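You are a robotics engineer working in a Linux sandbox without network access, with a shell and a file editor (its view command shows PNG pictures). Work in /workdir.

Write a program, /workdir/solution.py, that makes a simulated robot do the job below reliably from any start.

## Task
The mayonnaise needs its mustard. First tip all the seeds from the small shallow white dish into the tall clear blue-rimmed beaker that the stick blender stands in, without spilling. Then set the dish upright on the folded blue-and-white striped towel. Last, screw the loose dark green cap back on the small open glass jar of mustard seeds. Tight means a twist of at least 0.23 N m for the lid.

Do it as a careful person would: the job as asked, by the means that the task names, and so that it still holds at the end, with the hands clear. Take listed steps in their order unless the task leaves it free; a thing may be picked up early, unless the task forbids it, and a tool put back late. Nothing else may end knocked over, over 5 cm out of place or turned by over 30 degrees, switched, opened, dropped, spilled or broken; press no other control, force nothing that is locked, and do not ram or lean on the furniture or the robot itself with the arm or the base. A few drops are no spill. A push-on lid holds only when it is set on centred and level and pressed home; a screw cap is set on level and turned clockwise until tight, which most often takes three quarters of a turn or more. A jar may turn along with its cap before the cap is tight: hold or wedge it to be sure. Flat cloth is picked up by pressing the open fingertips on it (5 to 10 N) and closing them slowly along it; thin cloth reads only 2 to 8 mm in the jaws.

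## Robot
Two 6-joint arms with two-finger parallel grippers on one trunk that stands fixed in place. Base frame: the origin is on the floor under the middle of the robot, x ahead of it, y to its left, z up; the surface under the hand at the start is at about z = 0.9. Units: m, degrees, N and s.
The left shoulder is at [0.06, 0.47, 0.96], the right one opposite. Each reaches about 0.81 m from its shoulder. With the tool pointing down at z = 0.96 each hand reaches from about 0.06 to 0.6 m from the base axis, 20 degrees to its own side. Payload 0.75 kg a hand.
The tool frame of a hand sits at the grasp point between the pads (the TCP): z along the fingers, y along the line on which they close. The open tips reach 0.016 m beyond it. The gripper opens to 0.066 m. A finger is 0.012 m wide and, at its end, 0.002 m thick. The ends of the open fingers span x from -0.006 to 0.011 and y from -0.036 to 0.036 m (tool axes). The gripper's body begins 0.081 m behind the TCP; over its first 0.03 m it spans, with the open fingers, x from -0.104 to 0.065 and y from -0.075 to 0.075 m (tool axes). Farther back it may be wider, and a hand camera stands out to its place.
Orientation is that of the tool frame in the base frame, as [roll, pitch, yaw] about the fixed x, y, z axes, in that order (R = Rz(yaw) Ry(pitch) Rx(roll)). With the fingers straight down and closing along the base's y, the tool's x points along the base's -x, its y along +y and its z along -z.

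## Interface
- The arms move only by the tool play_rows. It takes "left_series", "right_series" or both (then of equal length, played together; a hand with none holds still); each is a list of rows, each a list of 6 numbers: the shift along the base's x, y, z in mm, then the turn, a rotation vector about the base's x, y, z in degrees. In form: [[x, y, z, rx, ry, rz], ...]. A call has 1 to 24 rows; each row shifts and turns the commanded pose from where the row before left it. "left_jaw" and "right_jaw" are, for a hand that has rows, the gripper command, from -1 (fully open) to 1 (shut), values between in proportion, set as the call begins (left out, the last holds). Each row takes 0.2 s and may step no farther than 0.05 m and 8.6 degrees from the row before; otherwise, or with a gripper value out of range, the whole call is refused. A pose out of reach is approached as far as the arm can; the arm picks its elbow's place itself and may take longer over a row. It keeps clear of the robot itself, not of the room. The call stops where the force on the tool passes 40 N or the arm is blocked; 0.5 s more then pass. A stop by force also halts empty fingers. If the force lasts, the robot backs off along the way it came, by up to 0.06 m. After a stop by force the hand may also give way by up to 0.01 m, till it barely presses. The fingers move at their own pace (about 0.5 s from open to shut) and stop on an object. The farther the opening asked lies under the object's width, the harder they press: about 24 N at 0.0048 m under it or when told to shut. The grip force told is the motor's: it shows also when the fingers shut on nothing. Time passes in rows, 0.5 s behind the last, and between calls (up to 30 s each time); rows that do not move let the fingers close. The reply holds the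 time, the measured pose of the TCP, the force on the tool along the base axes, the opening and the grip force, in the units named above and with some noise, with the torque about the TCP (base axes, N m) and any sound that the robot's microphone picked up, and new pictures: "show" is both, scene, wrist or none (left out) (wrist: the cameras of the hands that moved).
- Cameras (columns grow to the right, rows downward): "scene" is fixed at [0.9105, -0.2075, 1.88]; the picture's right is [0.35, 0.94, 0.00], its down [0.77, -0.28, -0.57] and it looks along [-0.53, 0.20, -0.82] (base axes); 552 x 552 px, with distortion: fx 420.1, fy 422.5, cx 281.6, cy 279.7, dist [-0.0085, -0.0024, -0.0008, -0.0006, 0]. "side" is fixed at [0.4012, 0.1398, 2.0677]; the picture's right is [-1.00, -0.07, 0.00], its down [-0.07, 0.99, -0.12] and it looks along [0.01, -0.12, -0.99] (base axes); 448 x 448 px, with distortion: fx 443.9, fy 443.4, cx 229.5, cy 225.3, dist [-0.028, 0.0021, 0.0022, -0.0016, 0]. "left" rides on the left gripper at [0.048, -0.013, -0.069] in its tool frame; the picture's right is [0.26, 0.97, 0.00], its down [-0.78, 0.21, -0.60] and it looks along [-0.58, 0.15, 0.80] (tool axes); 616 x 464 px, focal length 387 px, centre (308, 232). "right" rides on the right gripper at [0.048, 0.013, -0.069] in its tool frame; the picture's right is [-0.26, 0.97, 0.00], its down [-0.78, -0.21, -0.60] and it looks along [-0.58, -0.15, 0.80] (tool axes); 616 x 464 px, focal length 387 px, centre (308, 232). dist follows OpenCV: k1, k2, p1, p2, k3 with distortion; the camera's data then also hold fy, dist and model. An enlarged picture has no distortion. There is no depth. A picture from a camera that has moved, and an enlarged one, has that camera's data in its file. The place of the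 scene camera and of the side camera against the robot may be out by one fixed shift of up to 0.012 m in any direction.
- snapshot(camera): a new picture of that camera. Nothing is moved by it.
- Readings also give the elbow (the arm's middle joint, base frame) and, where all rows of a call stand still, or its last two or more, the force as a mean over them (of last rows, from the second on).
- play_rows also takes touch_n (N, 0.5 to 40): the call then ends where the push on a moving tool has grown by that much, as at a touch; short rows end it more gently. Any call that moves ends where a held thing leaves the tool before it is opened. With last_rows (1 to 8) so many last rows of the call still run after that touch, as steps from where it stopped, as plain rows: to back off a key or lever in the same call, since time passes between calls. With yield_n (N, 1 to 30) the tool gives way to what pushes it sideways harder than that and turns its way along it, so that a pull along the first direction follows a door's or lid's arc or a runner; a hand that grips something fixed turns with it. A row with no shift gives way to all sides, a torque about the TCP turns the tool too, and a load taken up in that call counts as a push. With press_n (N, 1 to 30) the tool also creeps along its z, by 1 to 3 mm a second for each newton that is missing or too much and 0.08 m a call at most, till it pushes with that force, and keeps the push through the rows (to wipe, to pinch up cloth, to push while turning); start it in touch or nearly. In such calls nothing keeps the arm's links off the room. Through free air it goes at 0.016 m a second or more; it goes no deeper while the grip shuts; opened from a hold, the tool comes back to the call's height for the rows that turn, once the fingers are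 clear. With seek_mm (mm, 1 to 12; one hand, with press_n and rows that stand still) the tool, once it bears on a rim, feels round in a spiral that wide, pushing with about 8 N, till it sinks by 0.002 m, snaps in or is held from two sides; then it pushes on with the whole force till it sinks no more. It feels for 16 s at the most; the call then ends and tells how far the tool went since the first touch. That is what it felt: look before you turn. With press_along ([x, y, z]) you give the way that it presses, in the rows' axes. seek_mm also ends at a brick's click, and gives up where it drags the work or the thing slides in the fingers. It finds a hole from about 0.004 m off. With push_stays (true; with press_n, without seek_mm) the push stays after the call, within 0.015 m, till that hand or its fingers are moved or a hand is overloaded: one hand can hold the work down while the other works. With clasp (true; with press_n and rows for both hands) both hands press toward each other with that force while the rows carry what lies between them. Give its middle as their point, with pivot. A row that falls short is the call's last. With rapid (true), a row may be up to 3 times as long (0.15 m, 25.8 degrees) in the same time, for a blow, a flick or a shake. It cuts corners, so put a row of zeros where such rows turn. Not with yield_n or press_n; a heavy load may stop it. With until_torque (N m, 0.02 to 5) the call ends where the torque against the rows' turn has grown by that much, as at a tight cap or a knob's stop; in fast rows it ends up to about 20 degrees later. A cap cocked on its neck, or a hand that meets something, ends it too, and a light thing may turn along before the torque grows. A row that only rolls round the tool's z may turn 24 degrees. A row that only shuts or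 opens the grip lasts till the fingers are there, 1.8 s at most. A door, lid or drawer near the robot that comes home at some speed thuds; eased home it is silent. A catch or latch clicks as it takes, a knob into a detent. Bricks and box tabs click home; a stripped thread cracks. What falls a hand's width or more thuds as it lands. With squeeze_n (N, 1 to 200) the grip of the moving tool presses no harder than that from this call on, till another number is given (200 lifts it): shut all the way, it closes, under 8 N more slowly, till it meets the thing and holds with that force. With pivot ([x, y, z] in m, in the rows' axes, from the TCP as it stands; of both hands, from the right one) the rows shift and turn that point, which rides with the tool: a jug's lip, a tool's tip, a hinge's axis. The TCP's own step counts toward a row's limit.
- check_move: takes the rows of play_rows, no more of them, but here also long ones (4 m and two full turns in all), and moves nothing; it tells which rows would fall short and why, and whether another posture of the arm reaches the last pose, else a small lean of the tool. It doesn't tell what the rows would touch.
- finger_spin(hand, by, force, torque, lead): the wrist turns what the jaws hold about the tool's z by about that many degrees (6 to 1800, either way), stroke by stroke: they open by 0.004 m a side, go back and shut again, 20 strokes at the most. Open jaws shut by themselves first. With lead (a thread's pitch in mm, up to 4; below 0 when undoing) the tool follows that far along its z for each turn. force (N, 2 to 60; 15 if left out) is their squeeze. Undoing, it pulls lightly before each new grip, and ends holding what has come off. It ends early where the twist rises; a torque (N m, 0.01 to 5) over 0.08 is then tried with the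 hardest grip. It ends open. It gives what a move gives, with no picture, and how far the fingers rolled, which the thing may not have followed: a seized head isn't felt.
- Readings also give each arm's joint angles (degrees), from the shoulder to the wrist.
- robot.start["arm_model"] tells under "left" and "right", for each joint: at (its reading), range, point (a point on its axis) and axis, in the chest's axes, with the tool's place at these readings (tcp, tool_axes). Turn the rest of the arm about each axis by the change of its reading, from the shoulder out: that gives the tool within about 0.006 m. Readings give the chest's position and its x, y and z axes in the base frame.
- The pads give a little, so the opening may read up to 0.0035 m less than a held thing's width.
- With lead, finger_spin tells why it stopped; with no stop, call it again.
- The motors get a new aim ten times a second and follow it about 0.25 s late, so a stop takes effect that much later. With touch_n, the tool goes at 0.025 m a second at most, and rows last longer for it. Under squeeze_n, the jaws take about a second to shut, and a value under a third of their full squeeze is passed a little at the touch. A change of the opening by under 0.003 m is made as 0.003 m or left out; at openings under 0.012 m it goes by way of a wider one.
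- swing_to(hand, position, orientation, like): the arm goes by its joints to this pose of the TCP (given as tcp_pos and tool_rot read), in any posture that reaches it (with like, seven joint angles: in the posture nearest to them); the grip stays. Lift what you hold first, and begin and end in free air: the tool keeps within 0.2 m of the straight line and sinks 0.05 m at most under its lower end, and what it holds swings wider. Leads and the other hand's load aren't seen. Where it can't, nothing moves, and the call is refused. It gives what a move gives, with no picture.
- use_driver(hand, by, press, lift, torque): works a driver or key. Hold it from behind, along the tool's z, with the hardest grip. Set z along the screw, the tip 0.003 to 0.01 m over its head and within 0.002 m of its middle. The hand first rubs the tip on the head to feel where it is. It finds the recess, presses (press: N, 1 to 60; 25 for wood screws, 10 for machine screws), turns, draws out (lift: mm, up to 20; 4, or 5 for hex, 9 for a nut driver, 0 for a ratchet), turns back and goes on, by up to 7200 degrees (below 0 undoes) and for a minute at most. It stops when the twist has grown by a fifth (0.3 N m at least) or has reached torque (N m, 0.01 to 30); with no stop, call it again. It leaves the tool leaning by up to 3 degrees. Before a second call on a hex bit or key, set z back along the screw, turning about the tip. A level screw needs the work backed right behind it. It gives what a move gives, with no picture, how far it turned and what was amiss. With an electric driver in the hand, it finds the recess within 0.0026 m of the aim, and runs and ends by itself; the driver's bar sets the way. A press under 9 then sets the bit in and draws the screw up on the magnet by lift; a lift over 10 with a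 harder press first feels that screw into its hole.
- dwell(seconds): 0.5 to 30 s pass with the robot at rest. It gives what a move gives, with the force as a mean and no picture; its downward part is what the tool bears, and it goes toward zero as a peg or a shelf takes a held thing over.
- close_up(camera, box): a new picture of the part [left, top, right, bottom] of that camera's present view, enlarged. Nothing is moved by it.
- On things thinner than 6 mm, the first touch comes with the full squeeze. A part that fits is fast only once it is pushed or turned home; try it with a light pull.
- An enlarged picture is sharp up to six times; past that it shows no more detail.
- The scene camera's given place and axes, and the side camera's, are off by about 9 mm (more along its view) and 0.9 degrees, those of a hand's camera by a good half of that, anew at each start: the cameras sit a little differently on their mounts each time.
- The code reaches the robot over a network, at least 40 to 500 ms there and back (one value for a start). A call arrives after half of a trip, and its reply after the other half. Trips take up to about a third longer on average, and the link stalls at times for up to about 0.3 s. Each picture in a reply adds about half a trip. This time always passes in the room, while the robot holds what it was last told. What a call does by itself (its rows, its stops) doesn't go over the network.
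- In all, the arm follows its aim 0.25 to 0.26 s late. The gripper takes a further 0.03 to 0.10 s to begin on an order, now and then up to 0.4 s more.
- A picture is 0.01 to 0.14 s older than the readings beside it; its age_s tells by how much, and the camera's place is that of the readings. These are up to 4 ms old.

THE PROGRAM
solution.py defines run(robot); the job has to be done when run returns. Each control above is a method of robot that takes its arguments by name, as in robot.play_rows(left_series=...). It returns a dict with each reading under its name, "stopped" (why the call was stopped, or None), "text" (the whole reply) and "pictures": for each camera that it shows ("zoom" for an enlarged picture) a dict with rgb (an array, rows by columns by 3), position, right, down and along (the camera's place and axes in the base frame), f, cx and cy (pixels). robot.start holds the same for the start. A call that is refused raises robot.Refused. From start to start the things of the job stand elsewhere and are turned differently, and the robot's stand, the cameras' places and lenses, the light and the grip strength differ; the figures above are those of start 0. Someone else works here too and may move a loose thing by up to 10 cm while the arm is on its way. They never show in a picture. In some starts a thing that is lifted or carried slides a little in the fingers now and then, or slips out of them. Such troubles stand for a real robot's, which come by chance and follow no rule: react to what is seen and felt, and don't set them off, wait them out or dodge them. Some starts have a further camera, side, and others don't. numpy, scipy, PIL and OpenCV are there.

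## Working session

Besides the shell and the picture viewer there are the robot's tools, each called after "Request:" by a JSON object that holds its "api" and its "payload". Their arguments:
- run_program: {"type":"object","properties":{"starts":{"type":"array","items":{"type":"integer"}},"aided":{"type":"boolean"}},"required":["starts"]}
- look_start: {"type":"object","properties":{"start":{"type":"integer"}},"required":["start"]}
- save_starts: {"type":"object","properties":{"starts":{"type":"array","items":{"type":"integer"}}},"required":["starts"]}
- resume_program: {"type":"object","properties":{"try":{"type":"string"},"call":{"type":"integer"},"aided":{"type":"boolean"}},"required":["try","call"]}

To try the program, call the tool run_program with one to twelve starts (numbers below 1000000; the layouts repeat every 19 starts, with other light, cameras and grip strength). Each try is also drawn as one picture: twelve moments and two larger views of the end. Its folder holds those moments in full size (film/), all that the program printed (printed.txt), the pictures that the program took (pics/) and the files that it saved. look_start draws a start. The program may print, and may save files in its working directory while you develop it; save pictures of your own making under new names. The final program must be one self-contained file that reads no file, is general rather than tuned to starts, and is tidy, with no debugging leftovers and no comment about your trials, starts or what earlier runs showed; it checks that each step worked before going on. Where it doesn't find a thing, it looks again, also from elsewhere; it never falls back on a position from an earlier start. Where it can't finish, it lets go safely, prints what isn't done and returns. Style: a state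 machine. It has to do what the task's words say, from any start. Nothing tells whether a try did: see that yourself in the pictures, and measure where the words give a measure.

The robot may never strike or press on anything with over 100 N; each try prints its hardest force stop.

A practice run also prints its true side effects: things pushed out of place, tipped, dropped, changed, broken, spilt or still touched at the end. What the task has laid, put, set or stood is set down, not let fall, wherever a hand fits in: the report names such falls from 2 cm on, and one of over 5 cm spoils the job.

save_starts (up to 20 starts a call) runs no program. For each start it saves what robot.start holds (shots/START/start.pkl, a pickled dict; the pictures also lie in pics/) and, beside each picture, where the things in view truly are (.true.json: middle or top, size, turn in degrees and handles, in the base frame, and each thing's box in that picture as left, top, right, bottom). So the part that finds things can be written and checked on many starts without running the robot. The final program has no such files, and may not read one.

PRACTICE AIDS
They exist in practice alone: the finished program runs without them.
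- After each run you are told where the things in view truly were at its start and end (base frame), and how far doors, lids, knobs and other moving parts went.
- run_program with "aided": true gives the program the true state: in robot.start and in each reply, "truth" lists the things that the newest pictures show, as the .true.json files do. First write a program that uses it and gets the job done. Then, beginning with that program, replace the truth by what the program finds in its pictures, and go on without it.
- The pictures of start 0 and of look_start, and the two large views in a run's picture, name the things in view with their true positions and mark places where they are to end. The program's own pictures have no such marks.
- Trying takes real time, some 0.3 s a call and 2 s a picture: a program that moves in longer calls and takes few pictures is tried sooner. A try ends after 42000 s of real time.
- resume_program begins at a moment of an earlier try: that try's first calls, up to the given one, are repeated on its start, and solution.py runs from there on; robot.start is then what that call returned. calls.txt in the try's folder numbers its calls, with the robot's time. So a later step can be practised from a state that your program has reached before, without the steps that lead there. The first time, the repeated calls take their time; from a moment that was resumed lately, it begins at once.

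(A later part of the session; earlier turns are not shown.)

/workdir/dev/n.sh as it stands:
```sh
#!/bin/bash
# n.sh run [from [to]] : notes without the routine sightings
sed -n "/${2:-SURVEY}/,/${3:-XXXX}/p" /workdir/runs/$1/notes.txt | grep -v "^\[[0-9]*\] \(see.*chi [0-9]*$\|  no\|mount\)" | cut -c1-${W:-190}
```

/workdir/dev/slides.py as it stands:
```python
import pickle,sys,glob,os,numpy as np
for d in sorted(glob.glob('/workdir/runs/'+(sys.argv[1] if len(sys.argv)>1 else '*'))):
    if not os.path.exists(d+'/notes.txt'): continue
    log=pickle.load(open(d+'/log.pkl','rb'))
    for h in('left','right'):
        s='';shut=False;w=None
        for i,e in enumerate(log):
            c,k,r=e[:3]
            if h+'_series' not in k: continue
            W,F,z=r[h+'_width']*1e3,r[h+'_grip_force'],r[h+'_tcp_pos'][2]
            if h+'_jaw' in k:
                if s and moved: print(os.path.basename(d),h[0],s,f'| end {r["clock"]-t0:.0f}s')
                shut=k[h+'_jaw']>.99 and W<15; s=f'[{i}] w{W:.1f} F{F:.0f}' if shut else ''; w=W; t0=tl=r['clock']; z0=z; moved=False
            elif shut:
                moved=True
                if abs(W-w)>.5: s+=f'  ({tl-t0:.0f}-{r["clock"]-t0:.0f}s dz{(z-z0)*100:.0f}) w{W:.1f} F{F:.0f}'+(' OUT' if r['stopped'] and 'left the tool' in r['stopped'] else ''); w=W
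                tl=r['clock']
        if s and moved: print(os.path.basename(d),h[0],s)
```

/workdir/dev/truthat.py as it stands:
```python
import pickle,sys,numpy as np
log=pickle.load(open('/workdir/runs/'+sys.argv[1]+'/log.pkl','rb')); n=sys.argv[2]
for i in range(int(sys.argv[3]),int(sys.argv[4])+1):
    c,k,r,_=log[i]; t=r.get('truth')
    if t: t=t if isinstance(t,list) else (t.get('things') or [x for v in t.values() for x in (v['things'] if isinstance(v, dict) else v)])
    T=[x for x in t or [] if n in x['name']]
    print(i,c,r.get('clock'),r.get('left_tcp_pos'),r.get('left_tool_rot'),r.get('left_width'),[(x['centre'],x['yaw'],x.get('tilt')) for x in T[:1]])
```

```bash
cd /workdir && ls && dev/n.sh 024_start46 PINCH_DISH SET_DISH 2>&1 | head -80
```

```text
__pycache__
dev
pics
runs
shots
solution.py
src
start0
[29] ===== PINCH_DISH t 34.300
[35] line up dish
[45] held dish m0.85 s0.64 w9.7 F33 depth 14.1 [0.491 0.09  0.935] tilt 2 | [0.492, 0.093, 0.937] yaw 10 tilt 1
[45] ===== CARRY_DISH t 68.100
[50] held dish m0.82 s0.61 w9.7 F33 depth 30.5 [0.55  0.177 1.097] tilt 67 | [0.563, 0.191, 1.106] yaw 68 tilt 2
[50] PRINT CARRY_DISH: the dish has slipped in the fingers
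[50] ===== RECOVER t 81.000
[52] held dish m0.77 s0.61 w9.7 F32 depth 30.0 [0.552 0.177 1.096] tilt 65 | [0.563, 0.191, 1.107] yaw 68 tilt 2
[54] held dish m0.86 s0.59 w9.4 F33 depth 32.5 [0.42  0.436 0.984] tilt 63 | [0.428, 0.45, 0.99] yaw 89 tilt 6
[66] ===== PINCH_DISH t 128.300
[72] line up dish
[82] held dish m0.86 s0.52 w9.7 F33 depth 17.8 [0.423 0.454 0.939] tilt 2 | [0.425, 0.455, 0.939] yaw 92 tilt 3
[82] ===== CARRY_DISH t 160.700
[87] held dish m0.66 s0.32 w2.0 F34 depth 19.1 [0.564 0.206 1.097] tilt 1 | [0.573, 0.202, 1.087] yaw 141 tilt 12
[90] ===== POUR t 171.800
[93] held dish m0.65 s0.38 w2.0 F33 depth 18.8 [0.609 0.192 1.115] tilt 53 | [0.614, 0.182, 1.112] yaw 158 tilt 57
[97] held dish m0.67 s0.45 w2.0 F33 depth 15.5 [0.564 0.203 1.093] tilt 2 | [0.572, 0.203, 1.086] yaw 143 tilt 6
[98] seeds left 0.000
[98] ===== SET_DISH t 197.300
```

```bash
cd /workdir && cat src/80_job.py
```

```text
# --------------------------------------------------------------------------------------
# The job, as a state machine. Each state is a method that returns the next state.
# --------------------------------------------------------------------------------------

State = enum.Enum("State", "SURVEY PINCH_DISH CARRY_DISH POUR SET_DISH PASS_DISH CHECK_DISH HOLD_JAR SIGHT_NECK "
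                           "GRIP_CAP CARRY_CAP CENTRE_CAP SEAT_CAP SCREW_CAP UNSCREW_CAP TIGHTEN_CAP RELEASE_JAR "
                           "PARK RECOVER GIVE_UP DONE")
MOST_VISITS, MOST_RECOVERIES, MOST_POURS, MOST_SEATINGS = 30, 10, 3, 6
LEAST_PINCH_DEPTH, WALL_WIDTH = 0.008, (0.006, 0.0125)
CAP_OPENING, TIGHT, LEAST_TURN, MOST_TURN = 0.054, 0.23, 150.0, 900.0
HELD_WIDTH = {"dish": (0.0012, 0.014), "jar": (0.036, 0.048), "cap": (0.031, 0.043)}


class Job:
    def __init__(self, robot):
        self.link, self.world = Link(robot), World()
        self.arms = {hand: Arm(hand, self.link, self.world) for hand in HANDS}
        self.left, self.right = self.arms["left"], self.arms["right"]
        self.eyes = Eyes(self.link, self.world, self.arms)
        self.dish_arm = self.left
        self.dish_is_tilted = self.dish_is_empty = self.dish_is_set = self.cap_is_on = self.cap_is_tight = False
        self.tilting = self.jar_home = self.stroke_start = self.neck_sighting = self.first_sighting = None
        self.pours, self.seatings, self.turned, self.idle_twist = 0, 0, 0.0, 0.0

    def run(self, state):
        visits = collections.Counter()
        while state is not State.DONE:
            visits[state] += 1
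            if visits[state] > (MOST_RECOVERIES if state is State.RECOVER else MOST_VISITS):
                state = State.GIVE_UP
            try:
                state = getattr(self, state.name.lower())()
            except Trouble as trouble:
                print(f"{state.name}: {trouble}")
                state = State.RECOVER
        for part, done in (("tipping all the seeds into the beaker", self.dish_is_empty),
                           ("setting the dish on the towel", self.dish_is_set),
                           ("screwing the cap tight", self.cap_is_tight)):
            print(f"{'Done' if done else 'Not done'}: {part}.")

    # ---- Steps that several states share ----

    def room(self, arm, ignore=(), width=None, load=None):
        held = [] if arm.load is None else [arm.load.name]
        body = hand_balls(arm.hand, arm.width if width is None else width, load or arm.load)
        return Room(self.world, arm.hand, body, self.arms[OTHER[arm.hand]].balls(), [*ignore, *held])

    def go_to_rest(self, arm):
        if np.abs(arm.joints_read - arm.rest).max() > 10:
            arm.travel(self.room(arm), arm.rest, within=0.03)

    def search(self, name):
        """Look for the thing with all cameras, with the free arms in one place after another."""
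        for arm, swing in ((self.left, -35), (self.left, -58), (self.left, -12), (self.left, 35),
                           (self.right, 50), (self.right, 28)):
            if arm.load is None:
                arm.travel(self.room(arm), arm.rest + [swing, 12, -14, 0, 6, 0], within=0.03)
                found = self.eyes.glance(arm, name) or self.eyes.spot(name)
                if arm is self.right:
                    self.go_to_rest(arm)
                if found:
                    return
        raise Trouble(f"the {name} is nowhere to be seen")

    def inspect(self, arm, name):
        """Have a close look at the thing with the hand's camera."""
        if arm.width < 0.06:
            arm.set_jaws(FULL_OPENING)
        for distance in (0.2, 0.26, 0.17):
            room = self.room(arm)
            middle = self.world.place(name) + PATCHES[name][0] * UP
            q = lookout(room, self.world.mount[arm.hand], middle, arm.joints, distance)
            if q is not None:
                arm.travel(room, q, within=0.02)
                if self.eyes.glance(arm, name):
                    return
                if not self.eyes.spot(name):
                    self.search(name)
        raise Trouble(f"the {arm.hand} hand gets no good look at the {name}")

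    def has_moved(self, arm, name):
        before = self.world.place(name)
        if not self.eyes.glance(arm, name, 0.012):
            self.eyes.spot(name)
        return norm(self.world.place(name) - before) > 0.012

    def line_up(self, arm, name, aim, doubt=0.012):
        """Take the hand to its aim, a function of the thing's place, until its camera confirms that it is there."""
        planned = self.world.place(name)
        for _ in range(4):
            arm.move(aim(self.world.place(name)), 0.012, within=0.002)
            expected = apply(inverse(arm.tool), self.world.place(name) + SHAPES[name].height / 2 * UP)
            if not self.eyes.glance(arm, name, doubt) or norm(self.world.place(name) - planned) > 0.02:
                raise Trouble(f"the {name} isn't where the {arm.hand} hand was to take it")
            if norm(apply(arm.tool, expected) - SHAPES[name].height / 2 * UP - self.world.place(name)) < 0.004:
                return
        raise Trouble(f"the {arm.hand} hand can't line up with the {name}")

    def hover(self, arm, tool, heights, least=0.012):
        """Go to the lowest of these heights over the pose at which the hand is well clear."""
        room = self.room(arm)
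        q = postures(arm.hand, pose(np.outer(heights, UP)) @ tool)[0]
        clear = np.isfinite(room.cost(q, least))
        if not clear.any():
            raise Trouble(f"the {arm.hand} hand has no room to come down")
        arm.travel(room, q[clear.argmax()])

    @staticmethod
    def holds(arm):
        return arm.width > HELD_WIDTH[arm.load.name][0]

    def check_load(self, arm):
        """Make sure that the hand still holds its load, and see how that sits now."""
        if not self.holds(arm):
            raise Trouble(f"the {arm.load.name} isn't in the {arm.hand} hand")
        self.eyes.load_seen(arm)

    @staticmethod
    def close_on(arm, name, frame):
        """Shut the fingers softly, which centres the thing in that pose between them, then grip it hard."""
        arm.set_jaws(0, squeeze_n=2)
        arm.set_jaws(arm.width + 0.002, squeeze_n=FULL_SQUEEZE)
        arm.set_jaws(0)
        least, most = HELD_WIDTH[name]
        if not least < arm.width < most:
            raise Trouble(f"the fingers have missed the {name}")
        arm.take(name, inverse(arm.tool) @ frame)

    def put_down(self, arm, place):
        """Stand the load level on the place below it, and let go. A drooping dish is rolled level on the counter."""
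        droop = droop_of(arm.load)
        if droop:
            arm.take("dish", arm.load.taken)
            down = arm.holding_at(place)
            arm.move(shifted(down, droop * (UP + 0.8 * arm.held[:3, 0])), 0.008, within=0.002)
            arm.set_jaws(0, squeeze_n=4)
            arm.move(down, 0.004, within=0.002, tries=1)
        else:
            down = arm.holding_at(place)
            arm.move(shifted(down, 0.008 * UP), 0.012, within=0.003, tries=2)
            arm.move(down, 0.005, within=0.002, tries=1)
        self.world.set_moved(arm.load.name, pose(place))
        arm.let_go(arm.width + 0.015)

    def set_aside(self, arm, dislike):
        """Stand the load on a bare place with room round it and a low dislike, keeping it upright on the way."""
        room, droop = self.room(arm), droop_of(arm.load)
        in_hand = arm.load.taken if droop else arm.load.frame
        places = np.array([(x, y, self.world.counter_z) for x, y in PLAN[::10, ::10].reshape(-1, 2)])
        gaps = self.world.gaps_round(arm.load.name, places)
        for i in ranked(np.where(gaps > 0.012, dislike(places) - 2 * np.minimum(gaps, 0.05), np.inf), 40):
            q, _ = way_to_set_down(room, [places[i] + droop * UP], in_hand, arm.joints)
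            if q is None:
                continue
            path = level_carry(room, in_hand, arm.joints, q)
            if path is not None:
                arm.follow(path, 0.018)
            elif self.world.poured:
                arm.travel(room, q)
            else:
                continue
            self.check_load(arm)
            self.put_down(arm, places[i])
            return
        raise Trouble(f"there is no place to leave the {arm.load.name}")

    def back_off(self, arm):
        """Draw the open hand away from what it stands round: a level one backward, any other upward."""
        if self.room(arm).clearance(arm.joints) < 0.012:
            along = arm.tool[:3, 2]
            backward = shifted(arm.tool, 0.012 * UP - 0.065 * along * [1, 1, 0])
            path = [arm.joints]
            for tool in straight(arm.tool, backward if along[2] > -0.35 else drawn_up(arm.tool, 0.033), 0.004):
                path.append(joints_near(arm.hand, path[-1], tool))
            arm.follow(path, 0.012)

    # ---- Finding everything ----

    def survey(self):
        for arm in self.arms.values():
            if arm.hand not in self.world.mount:
                self.eyes.calibrate(arm)
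        for name in [name for name in THINGS if not self.eyes.spot(name, cameras=2)]:
            self.search(name)
        for name in ("beaker", "cap", "jar"):
            self.inspect(self.left, name)
        return State.PINCH_DISH

    # ---- The seeds and the dish ----

    def best_pinch(self, arm):
        """The grip and the posture for taking the dish, if there are any; by choice such that it can be poured."""
        room, options = self.room(arm, ["dish", "towel"], PINCH_OPENING), []
        for grip, dislike in RIM_GRIPS:
            loaded, pours = self.room(arm, ["dish"], 0.005, Load("dish", inverse(grip))), [(100, None)]
            if arm is self.left and not self.world.poured:
                pours += ways_to_pour(self.world, loaded, inverse(grip))
            pinches = ways_to_pinch(room, self.world.place("dish"), grip, arm.joints)
            options += [(dislike + a + b, grip, q, tilting, loaded) for a, q in pinches for b, tilting in pours]
        for _, grip, q, tilting, loaded in sorted(options, key=lambda option: option[0]):
            if tilting is None or level_carry(loaded, inverse(grip), q, tilting[0]) is not None:
                return grip, q
        return None, None

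    def change_hands(self):
        self.go_to_rest(self.dish_arm)
        self.dish_arm = self.arms[OTHER[self.dish_arm.hand]]
        return State.PINCH_DISH

    def pinch_dish(self):
        arm = self.dish_arm
        self.inspect(arm, "dish")
        grip, q = self.best_pinch(arm)
        if grip is None:
            return self.change_hands()
        facing = (tool_pose(arm.hand, q) @ inverse(grip))[:3, :3]
        self.hover(arm, tool_pose(arm.hand, q), [0.05, 0.07, 0.1, 0.13])
        if self.has_moved(arm, "dish"):
            return State.PINCH_DISH
        arm.set_jaws(PINCH_OPENING)
        self.line_up(arm, "dish", lambda place: drawn_up(pose(place, facing) @ grip, PINCH_DEPTH + 0.008))
        arm.move(pose(self.world.place("dish"), facing) @ grip, 0.008, within=0.0013)
        dish = arm.tool @ inverse(grip)
        self.gauge_wall(arm)
        self.close_on(arm, "dish", dish)
        arm.rise(0.03, 0.008)
        self.check_pinch(arm)
        if arm.width < 0.005:
            raise Trouble("the fingers hold the dish by its very rim")
        if self.world.poured:
            return State.SET_DISH
        return State.CARRY_DISH if arm is self.left else State.PASS_DISH

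    @staticmethod
    def gauge_wall(arm):
        """Find a firm depth on the dish's wall: the deeper they reach, the farther it keeps the fingers apart."""
        for _ in range(4):
            arm.set_jaws(0, squeeze_n=2)
            width = arm.width
            if WALL_WIDTH[0] < width < WALL_WIDTH[1]:
                return
            arm.set_jaws(width + 0.005, squeeze_n=FULL_SQUEEZE)
            if width < HELD_WIDTH["dish"][0]:
                break
            arm.move(drawn_up(arm.tool, 0.002 if width > WALL_WIDTH[0] else -0.005), 0.004, within=0.0012, tries=1)
        raise Trouble("the fingers find no firm place on the dish's wall")

    def check_pinch(self, arm, least_depth=LEAST_PINCH_DEPTH):
        self.check_load(arm)
        if droop_of(arm.load) or pinch_depth(arm.load.frame) < least_depth:
            raise Trouble("the dish has slipped in the fingers")

    def carry_dish(self):
        arm = self.left
        self.eyes.spot("beaker")
        room = self.room(arm)
        for _, self.tilting in ways_to_pour(self.world, room, arm.load.frame):
            path = level_carry(room, arm.load.frame, arm.joints, self.tilting[0])
            if path is not None:
                break
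        else:
            raise Trouble("there is no way to pour with this grip")
        planned = arm.load.frame
        arm.follow(path, 0.018)
        self.check_pinch(arm)
        slid = norm(change_between(planned, arm.load.frame)[:3]) > 0.005
        return State.CARRY_DISH if self.has_moved(arm, "beaker") or slid else State.POUR

    def pour(self):
        arm = self.left
        self.dish_is_tilted = True
        arm.follow(self.tilting[:14], 0.02)
        arm.settle(self.tilting[13], 0.004, tries=2)
        self.check_pinch(arm)
        arm.follow(self.tilting[14:], 0.011, pause=6)
        self.tilt_back()
        self.check_pinch(arm, 0.0)
        self.pours += 1
        self.dish_is_empty = self.eyes.seeds_left(arm) < 1
        self.world.poured = self.dish_is_empty or self.pours == MOST_POURS
        return State.SET_DISH if self.world.poured else State.CARRY_DISH

    def tilt_back(self):
        reached = norm(self.tilting - self.left.joints).argmin()
        self.left.follow(self.tilting[reached::-1], 0.03)
        self.dish_is_tilted = False

    def set_dish(self):
        arm = self.dish_arm
        self.check_pinch(arm, 0.0)
        self.eyes.spot("towel")
        towel = self.world.place("towel")
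        inward = unit((SHOULDER[arm.hand] - towel) * [1, 1, 0])
        places = [towel + TOWEL_HEIGHT * UP + off * inward for off in np.linspace(0, 0.028, 5)]
        q, place = way_to_set_down(self.room(arm, ["towel"]), places, arm.load.frame, arm.joints)
        if q is None:
            return State.PASS_DISH
        arm.travel(self.room(arm), q)
        self.check_load(arm)
        if self.has_moved(arm, "towel"):
            return State.SET_DISH
        self.put_down(arm, place)
        arm.rise(0.045)
        return State.CHECK_DISH

    def pass_dish(self):
        """Leave the dish where the other hand can take it."""
        arm = self.dish_arm
        self.set_aside(arm, lambda places: np.max([norm(places - shoulder) for shoulder in SHOULDER.values()], axis=0))
        arm.rise(0.045)
        return self.change_hands()

    def dish_is_on_towel(self):
        self.eyes.spot("towel")
        return norm((self.world.place("dish") - self.world.place("towel"))[:2]) < 0.04

    def check_dish(self):
        self.inspect(self.dish_arm, "dish")
        self.go_to_rest(self.dish_arm)
        self.dish_is_set = self.dish_is_on_towel()
        if not self.dish_is_set:
            return State.PINCH_DISH
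        return State.PARK if self.cap_is_tight else State.HOLD_JAR

    # ---- The jar and its cap ----

    def best_hold(self):
        """The nearest place to the jar's own where the right hand can hold it for the left, and how."""
        home, options = self.world.place("jar"), []
        holding = self.room(self.right, ["jar"], FULL_OPENING)
        for distance in np.arange(0, 0.22, 0.015):
            for place in home + distance * heading(ALL_ROUND[::2] if distance else ALL_ROUND[:1]):
                gaps = self.world.gaps_round("jar", np.linspace(home, place, 9))
                if gaps.min() >= min(gaps[0], 0.012):
                    options += [(cost + self.capping_cost(place, q[-1]) + 25 * distance + (distance > 0),
                                 place, side, q[0]) for cost, side, q in ways_to_hold_jar(holding, home, place)]
            best = min(options, key=lambda option: option[0], default=[np.inf])
            if best[0] < 25 * distance + 3.5:
                break
        if not np.isfinite(best[0]):
            raise Trouble("the jar can't be held where both hands reach it")
        return best[1:]

    def capping_cost(self, place, holding):
        """How hard the left hand's work would be with the jar held there by the right arm in that posture."""
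        body, jar = hand_balls("left", CAP_OPENING), Load("jar", inverse(tool_pose("right", holding)) @ pose(place))
        over_jar, over_cap = (Room(self.world, "left", body, arm_balls("right", holding, hand_balls("right", 0.043, load)),
                                   ["jar", "cap"]) for load in (None, jar))
        cost, _ = way_to_screw(over_jar, pose(place + 0.008 * heading(azimuth_of(place - SHOULDER["left"]))))
        if np.isfinite(cost) and not self.cap_is_on:
            cost += way_to_reach_cap(over_cap, self.world.frames["cap"], self.left.rest, 0.04)[0]
        return cost

    def hold_jar(self):
        arm = self.right
        self.go_to_rest(self.left)
        self.inspect(arm, "jar")
        work_place, side, q = self.best_hold()
        shift = work_place - self.world.place("jar")
        arm.travel(self.room(arm), q - 4 * LOWER)
        if self.has_moved(arm, "jar"):
            return State.HOLD_JAR
        self.line_up(arm, "jar", lambda place: before_jar(place, side), 0.03)
        self.line_up(arm, "jar", lambda place: jar_grip(place - 0.045 * heading(side) + 0.006 * UP, side))
        place = self.world.place("jar")
        if self.jar_home is None:
            self.jar_home = place
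        arm.move(jar_grip(place + 0.006 * UP, side), 0.012, tries=0)
        self.grip_jar(side)
        if shift.any():
            self.shift_jar(shift)
        if norm(self.held_jar() - place) > 0.005:
            self.let_jar_go()
            self.grip_jar(side)
        arm.set_jaws(0, bearing=0.7)
        return State.SIGHT_NECK

    def grip_jar(self, side):
        self.right.move(jar_grip(self.world.place("jar"), side), 0.006, within=0.0015)
        self.close_on(self.right, "jar", self.world.frames["jar"])
        self.eyes.jar_in_hand()

    def held_jar(self):
        """The place on the counter under the jar in the right hand."""
        return np.r_[apply(self.right.held, JAR_GRIP_HEIGHT * UP)[:2], self.world.counter_z]

    def shift_jar(self, shift):
        """Carry the held jar just over the counter, and stand it down again."""
        arm, start = self.right, self.right.tool
        arm.move(shifted(start, 0.007 * UP), 0.005, within=0.004)
        arm.move(shifted(arm.tool, shift), 0.01, tries=0)
        with contextlib.suppress(HeldBack):
            arm.move(shifted(start, shift - 0.001 * UP), 0.005, within=0.0025)

    def let_jar_go(self):
        self.world.set_moved("jar", pose(self.held_jar()))
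        self.right.set_jaws(0, squeeze_n=2)
        self.right.let_go(FULL_OPENING)

    def sight_neck(self):
        """Look at the held jar from three sides, in the posture in which the cap will be set on."""
        arm = self.left
        self.world.set_moved("jar", self.world.frames["jar"])
        self.eyes.spot("jar")
        _, self.stroke_start = way_to_screw(self.room(arm, ["jar"], CAP_OPENING), self.world.frames["jar"])
        if self.stroke_start is None:
            raise Trouble("the left hand has no room over the jar")
        arm.set_jaws(FULL_OPENING)
        self.hover(arm, cap_grip(self.world.frames["jar"], self.stroke_start), [CAP_HOVER], 0.006)
        cap = self.eyes.cap_near(self.world.frames["jar"] @ pose(CAP_SET_ON * UP))
        self.cap_is_on = cap is not None
        if self.cap_is_on:
            self.note_jar(cap[:3, 3] - CAP_SET_ON * UP)
            return State.SCREW_CAP
        views = []
        for roll in (0, STROKE / 2, STROKE / 2):
            arm.follow([arm.joints + roll * ROLL], 0.04)
            views.append(self.eyes.view(arm.hand))
        place = self.eyes.jar_below(views)
        if place is None:
            raise Trouble("the jar's neck doesn't show clearly")
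        self.note_jar(place)
        self.first_sighting, self.seatings = self.neck_sighting, 0
        self.idle_twist += self.twist()
        return State.GRIP_CAP

    def note_jar(self, place):
        self.neck_sighting = self.left.joints_read, apply(inverse(self.left.tool), place)

    def sighted_jar(self, sighting=None):
        """The held jar's pose by the left arm's own measure, so that the errors of its joints cancel."""
        joints_read, in_tool = sighting or self.neck_sighting
        return pose(apply(tool_pose("left", joints_read + self.world.joint_errors("left")), in_tool))

    def grip_cap(self):
        arm = self.left
        self.inspect(arm, "cap")
        _, side = way_to_reach_cap(self.room(arm, ["cap"], CAP_OPENING), self.world.frames["cap"], arm.joints, 0.04)
        if side is None:
            raise Trouble("the left hand finds no way to take the cap")
        grip = cap_grip(pose(), side, 0.0015)
        self.hover(arm, self.world.frames["cap"] @ grip, [0.035, 0.06, 0.1])
        if self.has_moved(arm, "cap"):
            return State.GRIP_CAP
        arm.set_jaws(CAP_OPENING)
        self.line_up(arm, "cap", lambda place: pose(place + 0.02 * UP) @ grip)
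        arm.move(self.world.frames["cap"] @ grip, 0.008, within=0.0015)
        self.close_on(arm, "cap", self.world.frames["cap"])
        arm.rise(0.03)
        self.check_load(arm)
        return State.CARRY_CAP

    def carry_cap(self):
        arm = self.left
        self.hover(arm, cap_grip(self.sighted_jar(), self.stroke_start), CAP_HOVER + np.arange(0.002, 0.02, 0.006), 0.005)
        self.check_load(arm)
        return State.CENTRE_CAP

    def bring_cap_to(self, height, step, tries=0):
        """Move the held cap to this height on the jar's axis."""
        self.left.move(self.left.holding_at(apply(self.sighted_jar(), height * UP)), step, within=0.001, tries=tries)

    def cap_over_jar(self):
        """Where the held cap is, from the jar's foot."""
        self.check_load(self.left)
        return self.left.held[:3, 3] - self.sighted_jar()[:3, 3]

    def centre_cap(self):
        """Line the cap up just over the neck by the right hand's camera, which sees both from below."""
        for attempt in range(4):
            self.bring_cap_to(CAP_OVER_RIM, 0.005, tries=2)
            cap = self.cap_over_jar()
            offset = self.eyes.cap_beside_neck(cap[2])
            if offset is not None:
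                self.note_jar(apply(self.sighted_jar(), cap * [1, 1, 0] - offset))
                if norm(offset) < 0.0008 + 0.0002 * attempt:
                    break
            elif norm(change_between(self.sighted_jar(), self.sighted_jar(self.first_sighting))[:2]) > 0.0035:
                self.neck_sighting = self.first_sighting
        return State.SEAT_CAP

    def seat_cap(self):
        """Lower the cap over the neck. Where it bears on the rim instead, stir it until it drops."""
        arm = self.left
        for height, limit in ((0.094, 0.0975), (CAP_SET_ON - 0.001, 0.0945)):
            self.bring_cap_to(height, 0.003)
            cap = self.cap_over_jar()
            for radius in (0.0017, 0.0032):
                if cap[2] > limit:
                    arm.stir(radius)
                    cap = self.cap_over_jar()
            if cap[2] > limit or tilt_of(arm.held) > 8:
                self.note_jar(apply(self.sighted_jar(), np.clip(cap[2] - CAP_ON_RIM, -0.002, 0.003) * UP))
                arm.rise(CAP_OVER_RIM - height, 0.005)
                self.seatings += 1
                if self.seatings == MOST_SEATINGS:
                    raise Trouble("the cap doesn't go over the neck")
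                return State.CENTRE_CAP
            self.note_jar(apply(self.sighted_jar(), cap * [1, 1, 0]))
        self.cap_is_on, self.turned = True, 0.0
        return State.SCREW_CAP

    def regrip_cap(self, azimuth):
        """Let go of the cap on the jar, roll the hand to that azimuth and take it again."""
        arm, on_jar = self.left, self.sighted_jar() @ pose(CAP_SET_ON * UP)
        arm.let_go(CAP_OPENING)
        start = postures(arm.hand, cap_grip(on_jar, azimuth))[0]
        arm.follow([arm.joints + (start - arm.joints) * ROLL], 0.04)
        cap = self.eyes.cap_near(on_jar)
        if cap is None:
            raise Trouble("the cap doesn't show on the jar")
        level = pose(apply(cap, SHAPES["cap"].height / 2 * UP) - SHAPES["cap"].height / 2 * UP)
        self.note_jar(np.r_[level[:2, 3], self.sighted_jar()[2, 3]])
        arm.move(cap_grip(level, azimuth), 0.005, within=0.0012, tries=3)
        self.close_on(arm, "cap", cap)

    def turn_cap(self, angle, **options):
        """Turn the gripped cap along its thread, clockwise from above; True if that was stopped."""
        arm, before = self.left, self.left.joints
        end = joints_near(arm.hand, before, shifted(arm.tool, -THREAD_PITCH * angle / 360 * UP))
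        stopped = arm.follow([end + angle * ROLL], 0.02, pause=3, **options)
        self.turned += (arm.joints - before) @ ROLL
        return bool(stopped)

    def twist(self):
        """The torque with which the left hand turns the cap."""
        return -self.left.reading("moment") @ self.left.tool_read[:3, 2] - self.idle_twist

    def screw_cap(self):
        self.regrip_cap(self.stroke_start)
        if self.turn_cap(STROKE, until_torque=0.15):
            return State.TIGHTEN_CAP
        if self.turned > MOST_TURN:
            raise Trouble("the cap's thread doesn't take")
        return State.SCREW_CAP

    def unscrew_cap(self):
        """Back off a cap that has jammed before it was down."""
        self.regrip_cap(self.stroke_start - STROKE)
        self.turn_cap(-STROKE)
        if self.turned > -20:
            return State.UNSCREW_CAP
        self.turned = 0.0
        return State.SCREW_CAP

    def tighten_cap(self):
        """Turn on in small steps until the twist is well over what is asked, or grows no more."""
        self.regrip_cap(self.stroke_start)
        twists = []
        while len(twists) < 30 and np.sum(np.array(twists) > TIGHT) < 9:
            self.turn_cap(2.0)
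            twists.append(self.twist())
            if len(twists) > 1 and min(twists[-2:]) > 1.55 * TIGHT:
                break
        reached = max(map(min, twists, twists[1:]))
        if reached < 1.15 * TIGHT:
            return State.SCREW_CAP
        if self.turned < LEAST_TURN:
            return State.UNSCREW_CAP
        print(f"The cap is tightened with {reached:.2f} N m after {self.turned:.0f} degrees.")
        self.cap_is_tight = True
        self.left.let_go(CAP_OPENING)
        self.left.rise(0.028)
        return State.RELEASE_JAR

    def release_jar(self):
        self.go_to_rest(self.left)
        back = (self.jar_home - self.held_jar()) * [1, 1, 0]
        if norm(back) > 0.02:
            self.shift_jar(back)
        self.let_jar_go()
        self.back_off(self.right)
        return State.PARK

    # ---- Ending, and getting out of trouble ----

    def park(self):
        for arm in self.arms.values():
            self.go_to_rest(arm)
        if self.eyes.spot("dish") and not self.dish_is_on_towel():
            self.dish_is_set = False
            return State.PINCH_DISH
        return State.DONE

    def is_lifted(self, arm):
        """Whether the hand's load would fall if it were let go."""
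        name = arm.load.name
        if not self.holds(arm) or name == "jar" or (name == "cap" and self.cap_is_on):
            return False
        self.eyes.load_seen(arm)
        return arm.held[2, 3] > self.world.counter_z + self.world.support(name, arm.held[:3, 3]) + 0.006

    def free_hand(self, arm):
        """Leave what the hand holds standing safely, and draw the hand back."""
        arm.play([arm.aim] * 4)
        if self.dish_is_tilted:
            self.tilt_back()
        if arm.load is not None:
            place, handy = arm.held[:3, 3], SHOULDER[arm.hand] + 0.36 * X
            self.world.set_moved(arm.load.name, pose([*place[:2], self.world.counter_z]))
            if self.is_lifted(arm):
                self.set_aside(arm, lambda places: norm(places - handy) + 0.7 * norm(places - place))
        arm.let_go(min(arm.width + 0.02, FULL_OPENING))
        self.back_off(arm)

    def recover(self):
        self.free_hand(self.left)
        if not (self.cap_is_on and self.right.load and self.right.load.name == "jar" and self.holds(self.right)):
            self.go_to_rest(self.left)
            self.free_hand(self.right)
            self.go_to_rest(self.right)
        if len(self.world.frames) < len(THINGS):
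            return State.SURVEY
        if not self.dish_is_set:
            return State.PINCH_DISH
        if self.right.load is None:
            return State.PARK if self.cap_is_tight else State.HOLD_JAR
        return State.RELEASE_JAR if self.cap_is_tight else State.SIGHT_NECK

    def give_up(self):
        for step, arm in itertools.product((self.free_hand, self.go_to_rest), self.arms.values()):
            try:
                step(arm)
            except Trouble as trouble:
                print(f"GIVE_UP: {trouble}")
        return State.DONE


def run(robot):
    Job(robot).run(State.SURVEY)
```

```bash
cd /workdir && python dev/truthat.py 024_start46 dish 36 100 2>&1 | tail -70; python dev/slides.py '024_start46' 2>&1 | tail
```

```text
36 play_rows 51.9 [0.4568, 0.1149, 0.9521] [-155.8, -34.3, -130.4] 0.022 [([0.493, 0.084, 0.915], 0.0, 0)]
37 snapshot None None None None [([0.493, 0.084, 0.915], 0.0, 0)]
38 play_rows 55.0 [0.465, 0.1088, 0.9291] [-155.5, -34.6, -131.2] 0.022 [([0.493, 0.084, 0.915], 0.0, 0)]
39 play_rows 56.9 [0.4664, 0.1092, 0.9249] [-156.0, -34.5, -130.8] 0.022 [([0.493, 0.084, 0.915], 0.0, 0)]
40 play_rows 59.5 [0.4679, 0.11, 0.9254] [-155.8, -34.2, -130.9] 0.0106 [([0.497, 0.087, 0.916], 8.0, 2)]
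41 play_rows 61.5 [0.4686, 0.1103, 0.9254] [-155.7, -34.1, -130.8] 0.0106 [([0.498, 0.087, 0.916], 8.0, 2)]
42 play_rows 63.6 [0.4694, 0.1101, 0.9257] [-155.5, -34.0, -130.8] 0.0137 [([0.498, 0.087, 0.915], 9.0, 0)]
43 play_rows 65.8 [0.4713, 0.1108, 0.9259] [-155.3, -33.9, -130.7] 0.0097 [([0.501, 0.088, 0.916], 10.0, 2)]
44 play_rows 68.1 [0.4626, 0.1157, 0.948] [-156.0, -34.0, -130.3] 0.0097 [([0.492, 0.093, 0.937], 10.0, 1)]
45 snapshot None None None None [([0.492, 0.093, 0.937], 10.0, 1)]
46 snapshot None None None None [([0.492, 0.094, 0.938], 10.0, 1)]
47 close_up None None None None [([0.491, 0.094, 0.938], 10.0, 1)]
48 play_rows 78.8 [0.5118, 0.1629, 1.1153] [-160.5, -33.6, -83.4] 0.0097 [([0.55, 0.17, 1.104], 56.0, 2)]
49 play_rows 81.0 [0.5272, 0.1767, 1.1163] [-160.7, -33.5, -71.4] 0.0097 [([0.563, 0.191, 1.106], 68.0, 2)]
50 snapshot None None None None [([0.563, 0.191, 1.106], 68.0, 2)]
51 play_rows 86.2 [0.5277, 0.1763, 1.1169] [-160.6, -33.5, -71.5] 0.0097 [([0.563, 0.191, 1.107], 68.0, 2)]
52 snapshot None None None None [([0.563, 0.191, 1.107], 68.0, 2)]
53 play_rows 95.0 [0.3994, 0.4241, 0.9992] [-156.0, -34.5, -49.9] 0.0094 [([0.428, 0.45, 0.99], 89.0, 6)]
54 snapshot None None None None [([0.428, 0.45, 0.99], 89.0, 6)]
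55 play_rows 101.7 [0.4138, 0.4433, 0.9479] [-156.8, -33.4, -48.4] 0.0094 [([0.441, 0.468, 0.938], 89.0, 5)]
56 play_rows 103.5 [0.4162, 0.4409, 0.9499] [-156.3, -33.6, -49.2] 0.0094 [([0.444, 0.465, 0.94], 89.0, 5)]
57 play_rows 105.7 [0.4168, 0.4395, 0.9509] [-156.3, -34.0, -49.5] 0.0101 [([0.445, 0.464, 0.94], 89.0, 6)]
58 play_rows 109.0 [0.4033, 0.4284, 0.9255] [-156.3, -33.6, -48.8] 0.0101 [([0.431, 0.453, 0.917], 89.0, 4)]
59 play_rows 111.0 [0.4018, 0.4248, 0.924] [-156.2, -33.5, -49.3] 0.0101 [([0.429, 0.449, 0.917], 89.0, 4)]
60 play_rows 113.0 [0.4011, 0.4245, 0.9231] [-156.4, -33.5, -49.1] 0.025 [([0.43, 0.449, 0.915], 89.0, 0)]
61 play_rows 115.2 [0.4017, 0.4241, 0.9243] [-156.5, -33.9, -48.8] 0.045 [([0.43, 0.449, 0.915], 89.0, 0)]
62 play_rows 117.5 [0.3929, 0.41, 0.9555] [-157.4, -34.9, -50.0] 0.0452 [([0.43, 0.449, 0.915], 89.0, 0)]
63 play_rows 123.1 [0.3125, 0.4561, 1.1503] [-174.9, 1.7, -179.9] 0.0452 [([0.43, 0.449, 0.915], 89.0, 0)]
64 play_rows 124.5 [0.3089, 0.4577, 1.1554] [-175.5, 1.3, 178.2] 0.0452 [([0.43, 0.449, 0.915], 89.0, 0)]
65 play_rows 126.3 [0.309, 0.4577, 1.1557] [-175.5, 1.4, 178.2] 0.0452 [([0.43, 0.449, 0.915], 89.0, 0)]
66 play_rows 128.3 [0.3092, 0.4578, 1.156] [-175.5, 1.4, 178.2] 0.0452 [([0.43, 0.449, 0.915], 89.0, 0)]
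67 play_rows 130.4 [0.3091, 0.4577, 1.1565] [-175.4, 1.4, 177.7] 0.0661 [([0.43, 0.449, 0.915], 89.0, 0)]
68 play_rows 133.2 [0.3771, 0.4345, 1.0113] [-173.1, 8.8, -176.6] 0.0661 [([0.43, 0.449, 0.915], 89.0, 0)]
69 snapshot None None None None [([0.43, 0.449, 0.915], 89.0, 0)]
70 play_rows 139.5 [0.4022, 0.4752, 0.9708] [-155.8, -32.8, -130.7] 0.0661 [([0.43, 0.449, 0.915], 89.0, 0)]
71 snapshot None None None None [([0.43, 0.449, 0.915], 89.0, 0)]
72 play_rows 142.4 [0.4025, 0.4753, 0.9715] [-155.8, -33.0, -130.9] 0.0221 [([0.43, 0.449, 0.915], 89.0, 0)]
73 play_rows 144.5 [0.3961, 0.4805, 0.9532] [-155.4, -33.3, -130.7] 0.0221 [([0.43, 0.449, 0.915], 89.0, 0)]
74 play_rows 146.4 [0.3963, 0.4786, 0.9506] [-155.1, -33.2, -130.7] 0.0221 [([0.43, 0.449, 0.915], 89.0, 0)]
75 snapshot None None None None [([0.43, 0.449, 0.915], 89.0, 0)]
76 play_rows 149.5 [0.4046, 0.4743, 0.9249] [-155.1, -33.6, -131.2] 0.0221 [([0.43, 0.449, 0.915], 89.0, 0)]
77 play_rows 152.1 [0.4046, 0.4739, 0.9243] [-155.2, -33.8, -131.1] 0.0108 [([0.433, 0.45, 0.916], 91.0, 2)]
78 play_rows 154.2 [0.4046, 0.4739, 0.9243] [-155.2, -33.8, -131.1] 0.0108 [([0.433, 0.45, 0.916], 91.0, 2)]
79 play_rows 156.3 [0.4047, 0.4738, 0.9245] [-155.1, -33.8, -131.2] 0.013 [([0.433, 0.449, 0.915], 91.0, 0)]
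80 play_rows 158.4 [0.4049, 0.4737, 0.9247] [-155.0, -33.8, -131.2] 0.0099 [([0.433, 0.45, 0.916], 92.0, 2)]
81 play_rows 160.7 [0.3963, 0.4788, 0.9493] [-154.9, -34.1, -131.4] 0.0097 [([0.425, 0.455, 0.939], 92.0, 3)]
82 snapshot None None None None [([0.425, 0.455, 0.939], 92.0, 3)]
83 snapshot None None None None [([0.425, 0.455, 0.939], 92.0, 3)]
84 close_up None None None None [([0.425, 0.455, 0.94], 92.0, 3)]
85 play_rows 168.7 [0.4823, 0.2841, 1.111] [-156.8, -33.4, -90.7] 0.002 [([0.526, 0.279, 1.092], 122.0, 12)]
86 play_rows 171.8 [0.5291, 0.193, 1.1049] [-157.9, -32.4, -71.9] 0.002 [([0.573, 0.202, 1.087], 141.0, 12)]
87 snapshot None None None None [([0.573, 0.202, 1.087], 141.0, 12)]
88 snapshot None None None None [([0.573, 0.202, 1.087], 141.0, 12)]
89 snapshot None None None None [([0.573, 0.202, 1.088], 141.0, 12)]
90 close_up None None None None [([0.573, 0.202, 1.088], 141.0, 12)]
91 play_rows 179.2 [0.5869, 0.2046, 1.1464] [133.0, -57.3, -16.7] 0.002 [([0.62, 0.191, 1.111], 159.0, 56)]
92 play_rows 181.3 [0.5809, 0.1969, 1.1473] [132.3, -57.2, -17.7] 0.002 [([0.614, 0.182, 1.112], 158.0, 57)]
93 snapshot None None None None [([0.614, 0.182, 1.112], 158.0, 57)]
94 play_rows 187.9 [0.6121, 0.2543, 1.1663] [77.9, -26.8, 15.7] 0.002 [([0.625, 0.212, 1.131], 160.0, 100)]
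95 play_rows 191.6 [0.6258, 0.2727, 1.162] [68.5, -13.7, 15.6] 0.002 [([0.632, 0.223, 1.133], 157.0, 115)]
96 play_rows 197.3 [0.5282, 0.1922, 1.1062] [-158.4, -33.0, -72.0] 0.002 [([0.572, 0.203, 1.086], 143.0, 6)]
97 snapshot None None None None [([0.572, 0.203, 1.086], 143.0, 6)]
98 snapshot None None None None [([0.572, 0.203, 1.086], 143.0, 6)]
99 snapshot None None None None [([0.572, 0.203, 1.086], 143.0, 6)]
100 snapshot None None None None [([0.572, 0.203, 1.085], 143.0, 6)]
024_start46 l [43] w9.7 F33 | end 40s
024_start46 l [57] w10.1 F6 | end 7s
024_start46 l [80] w9.9 F33  (2-10s dz19) w2.0 F33 | end 57s
```

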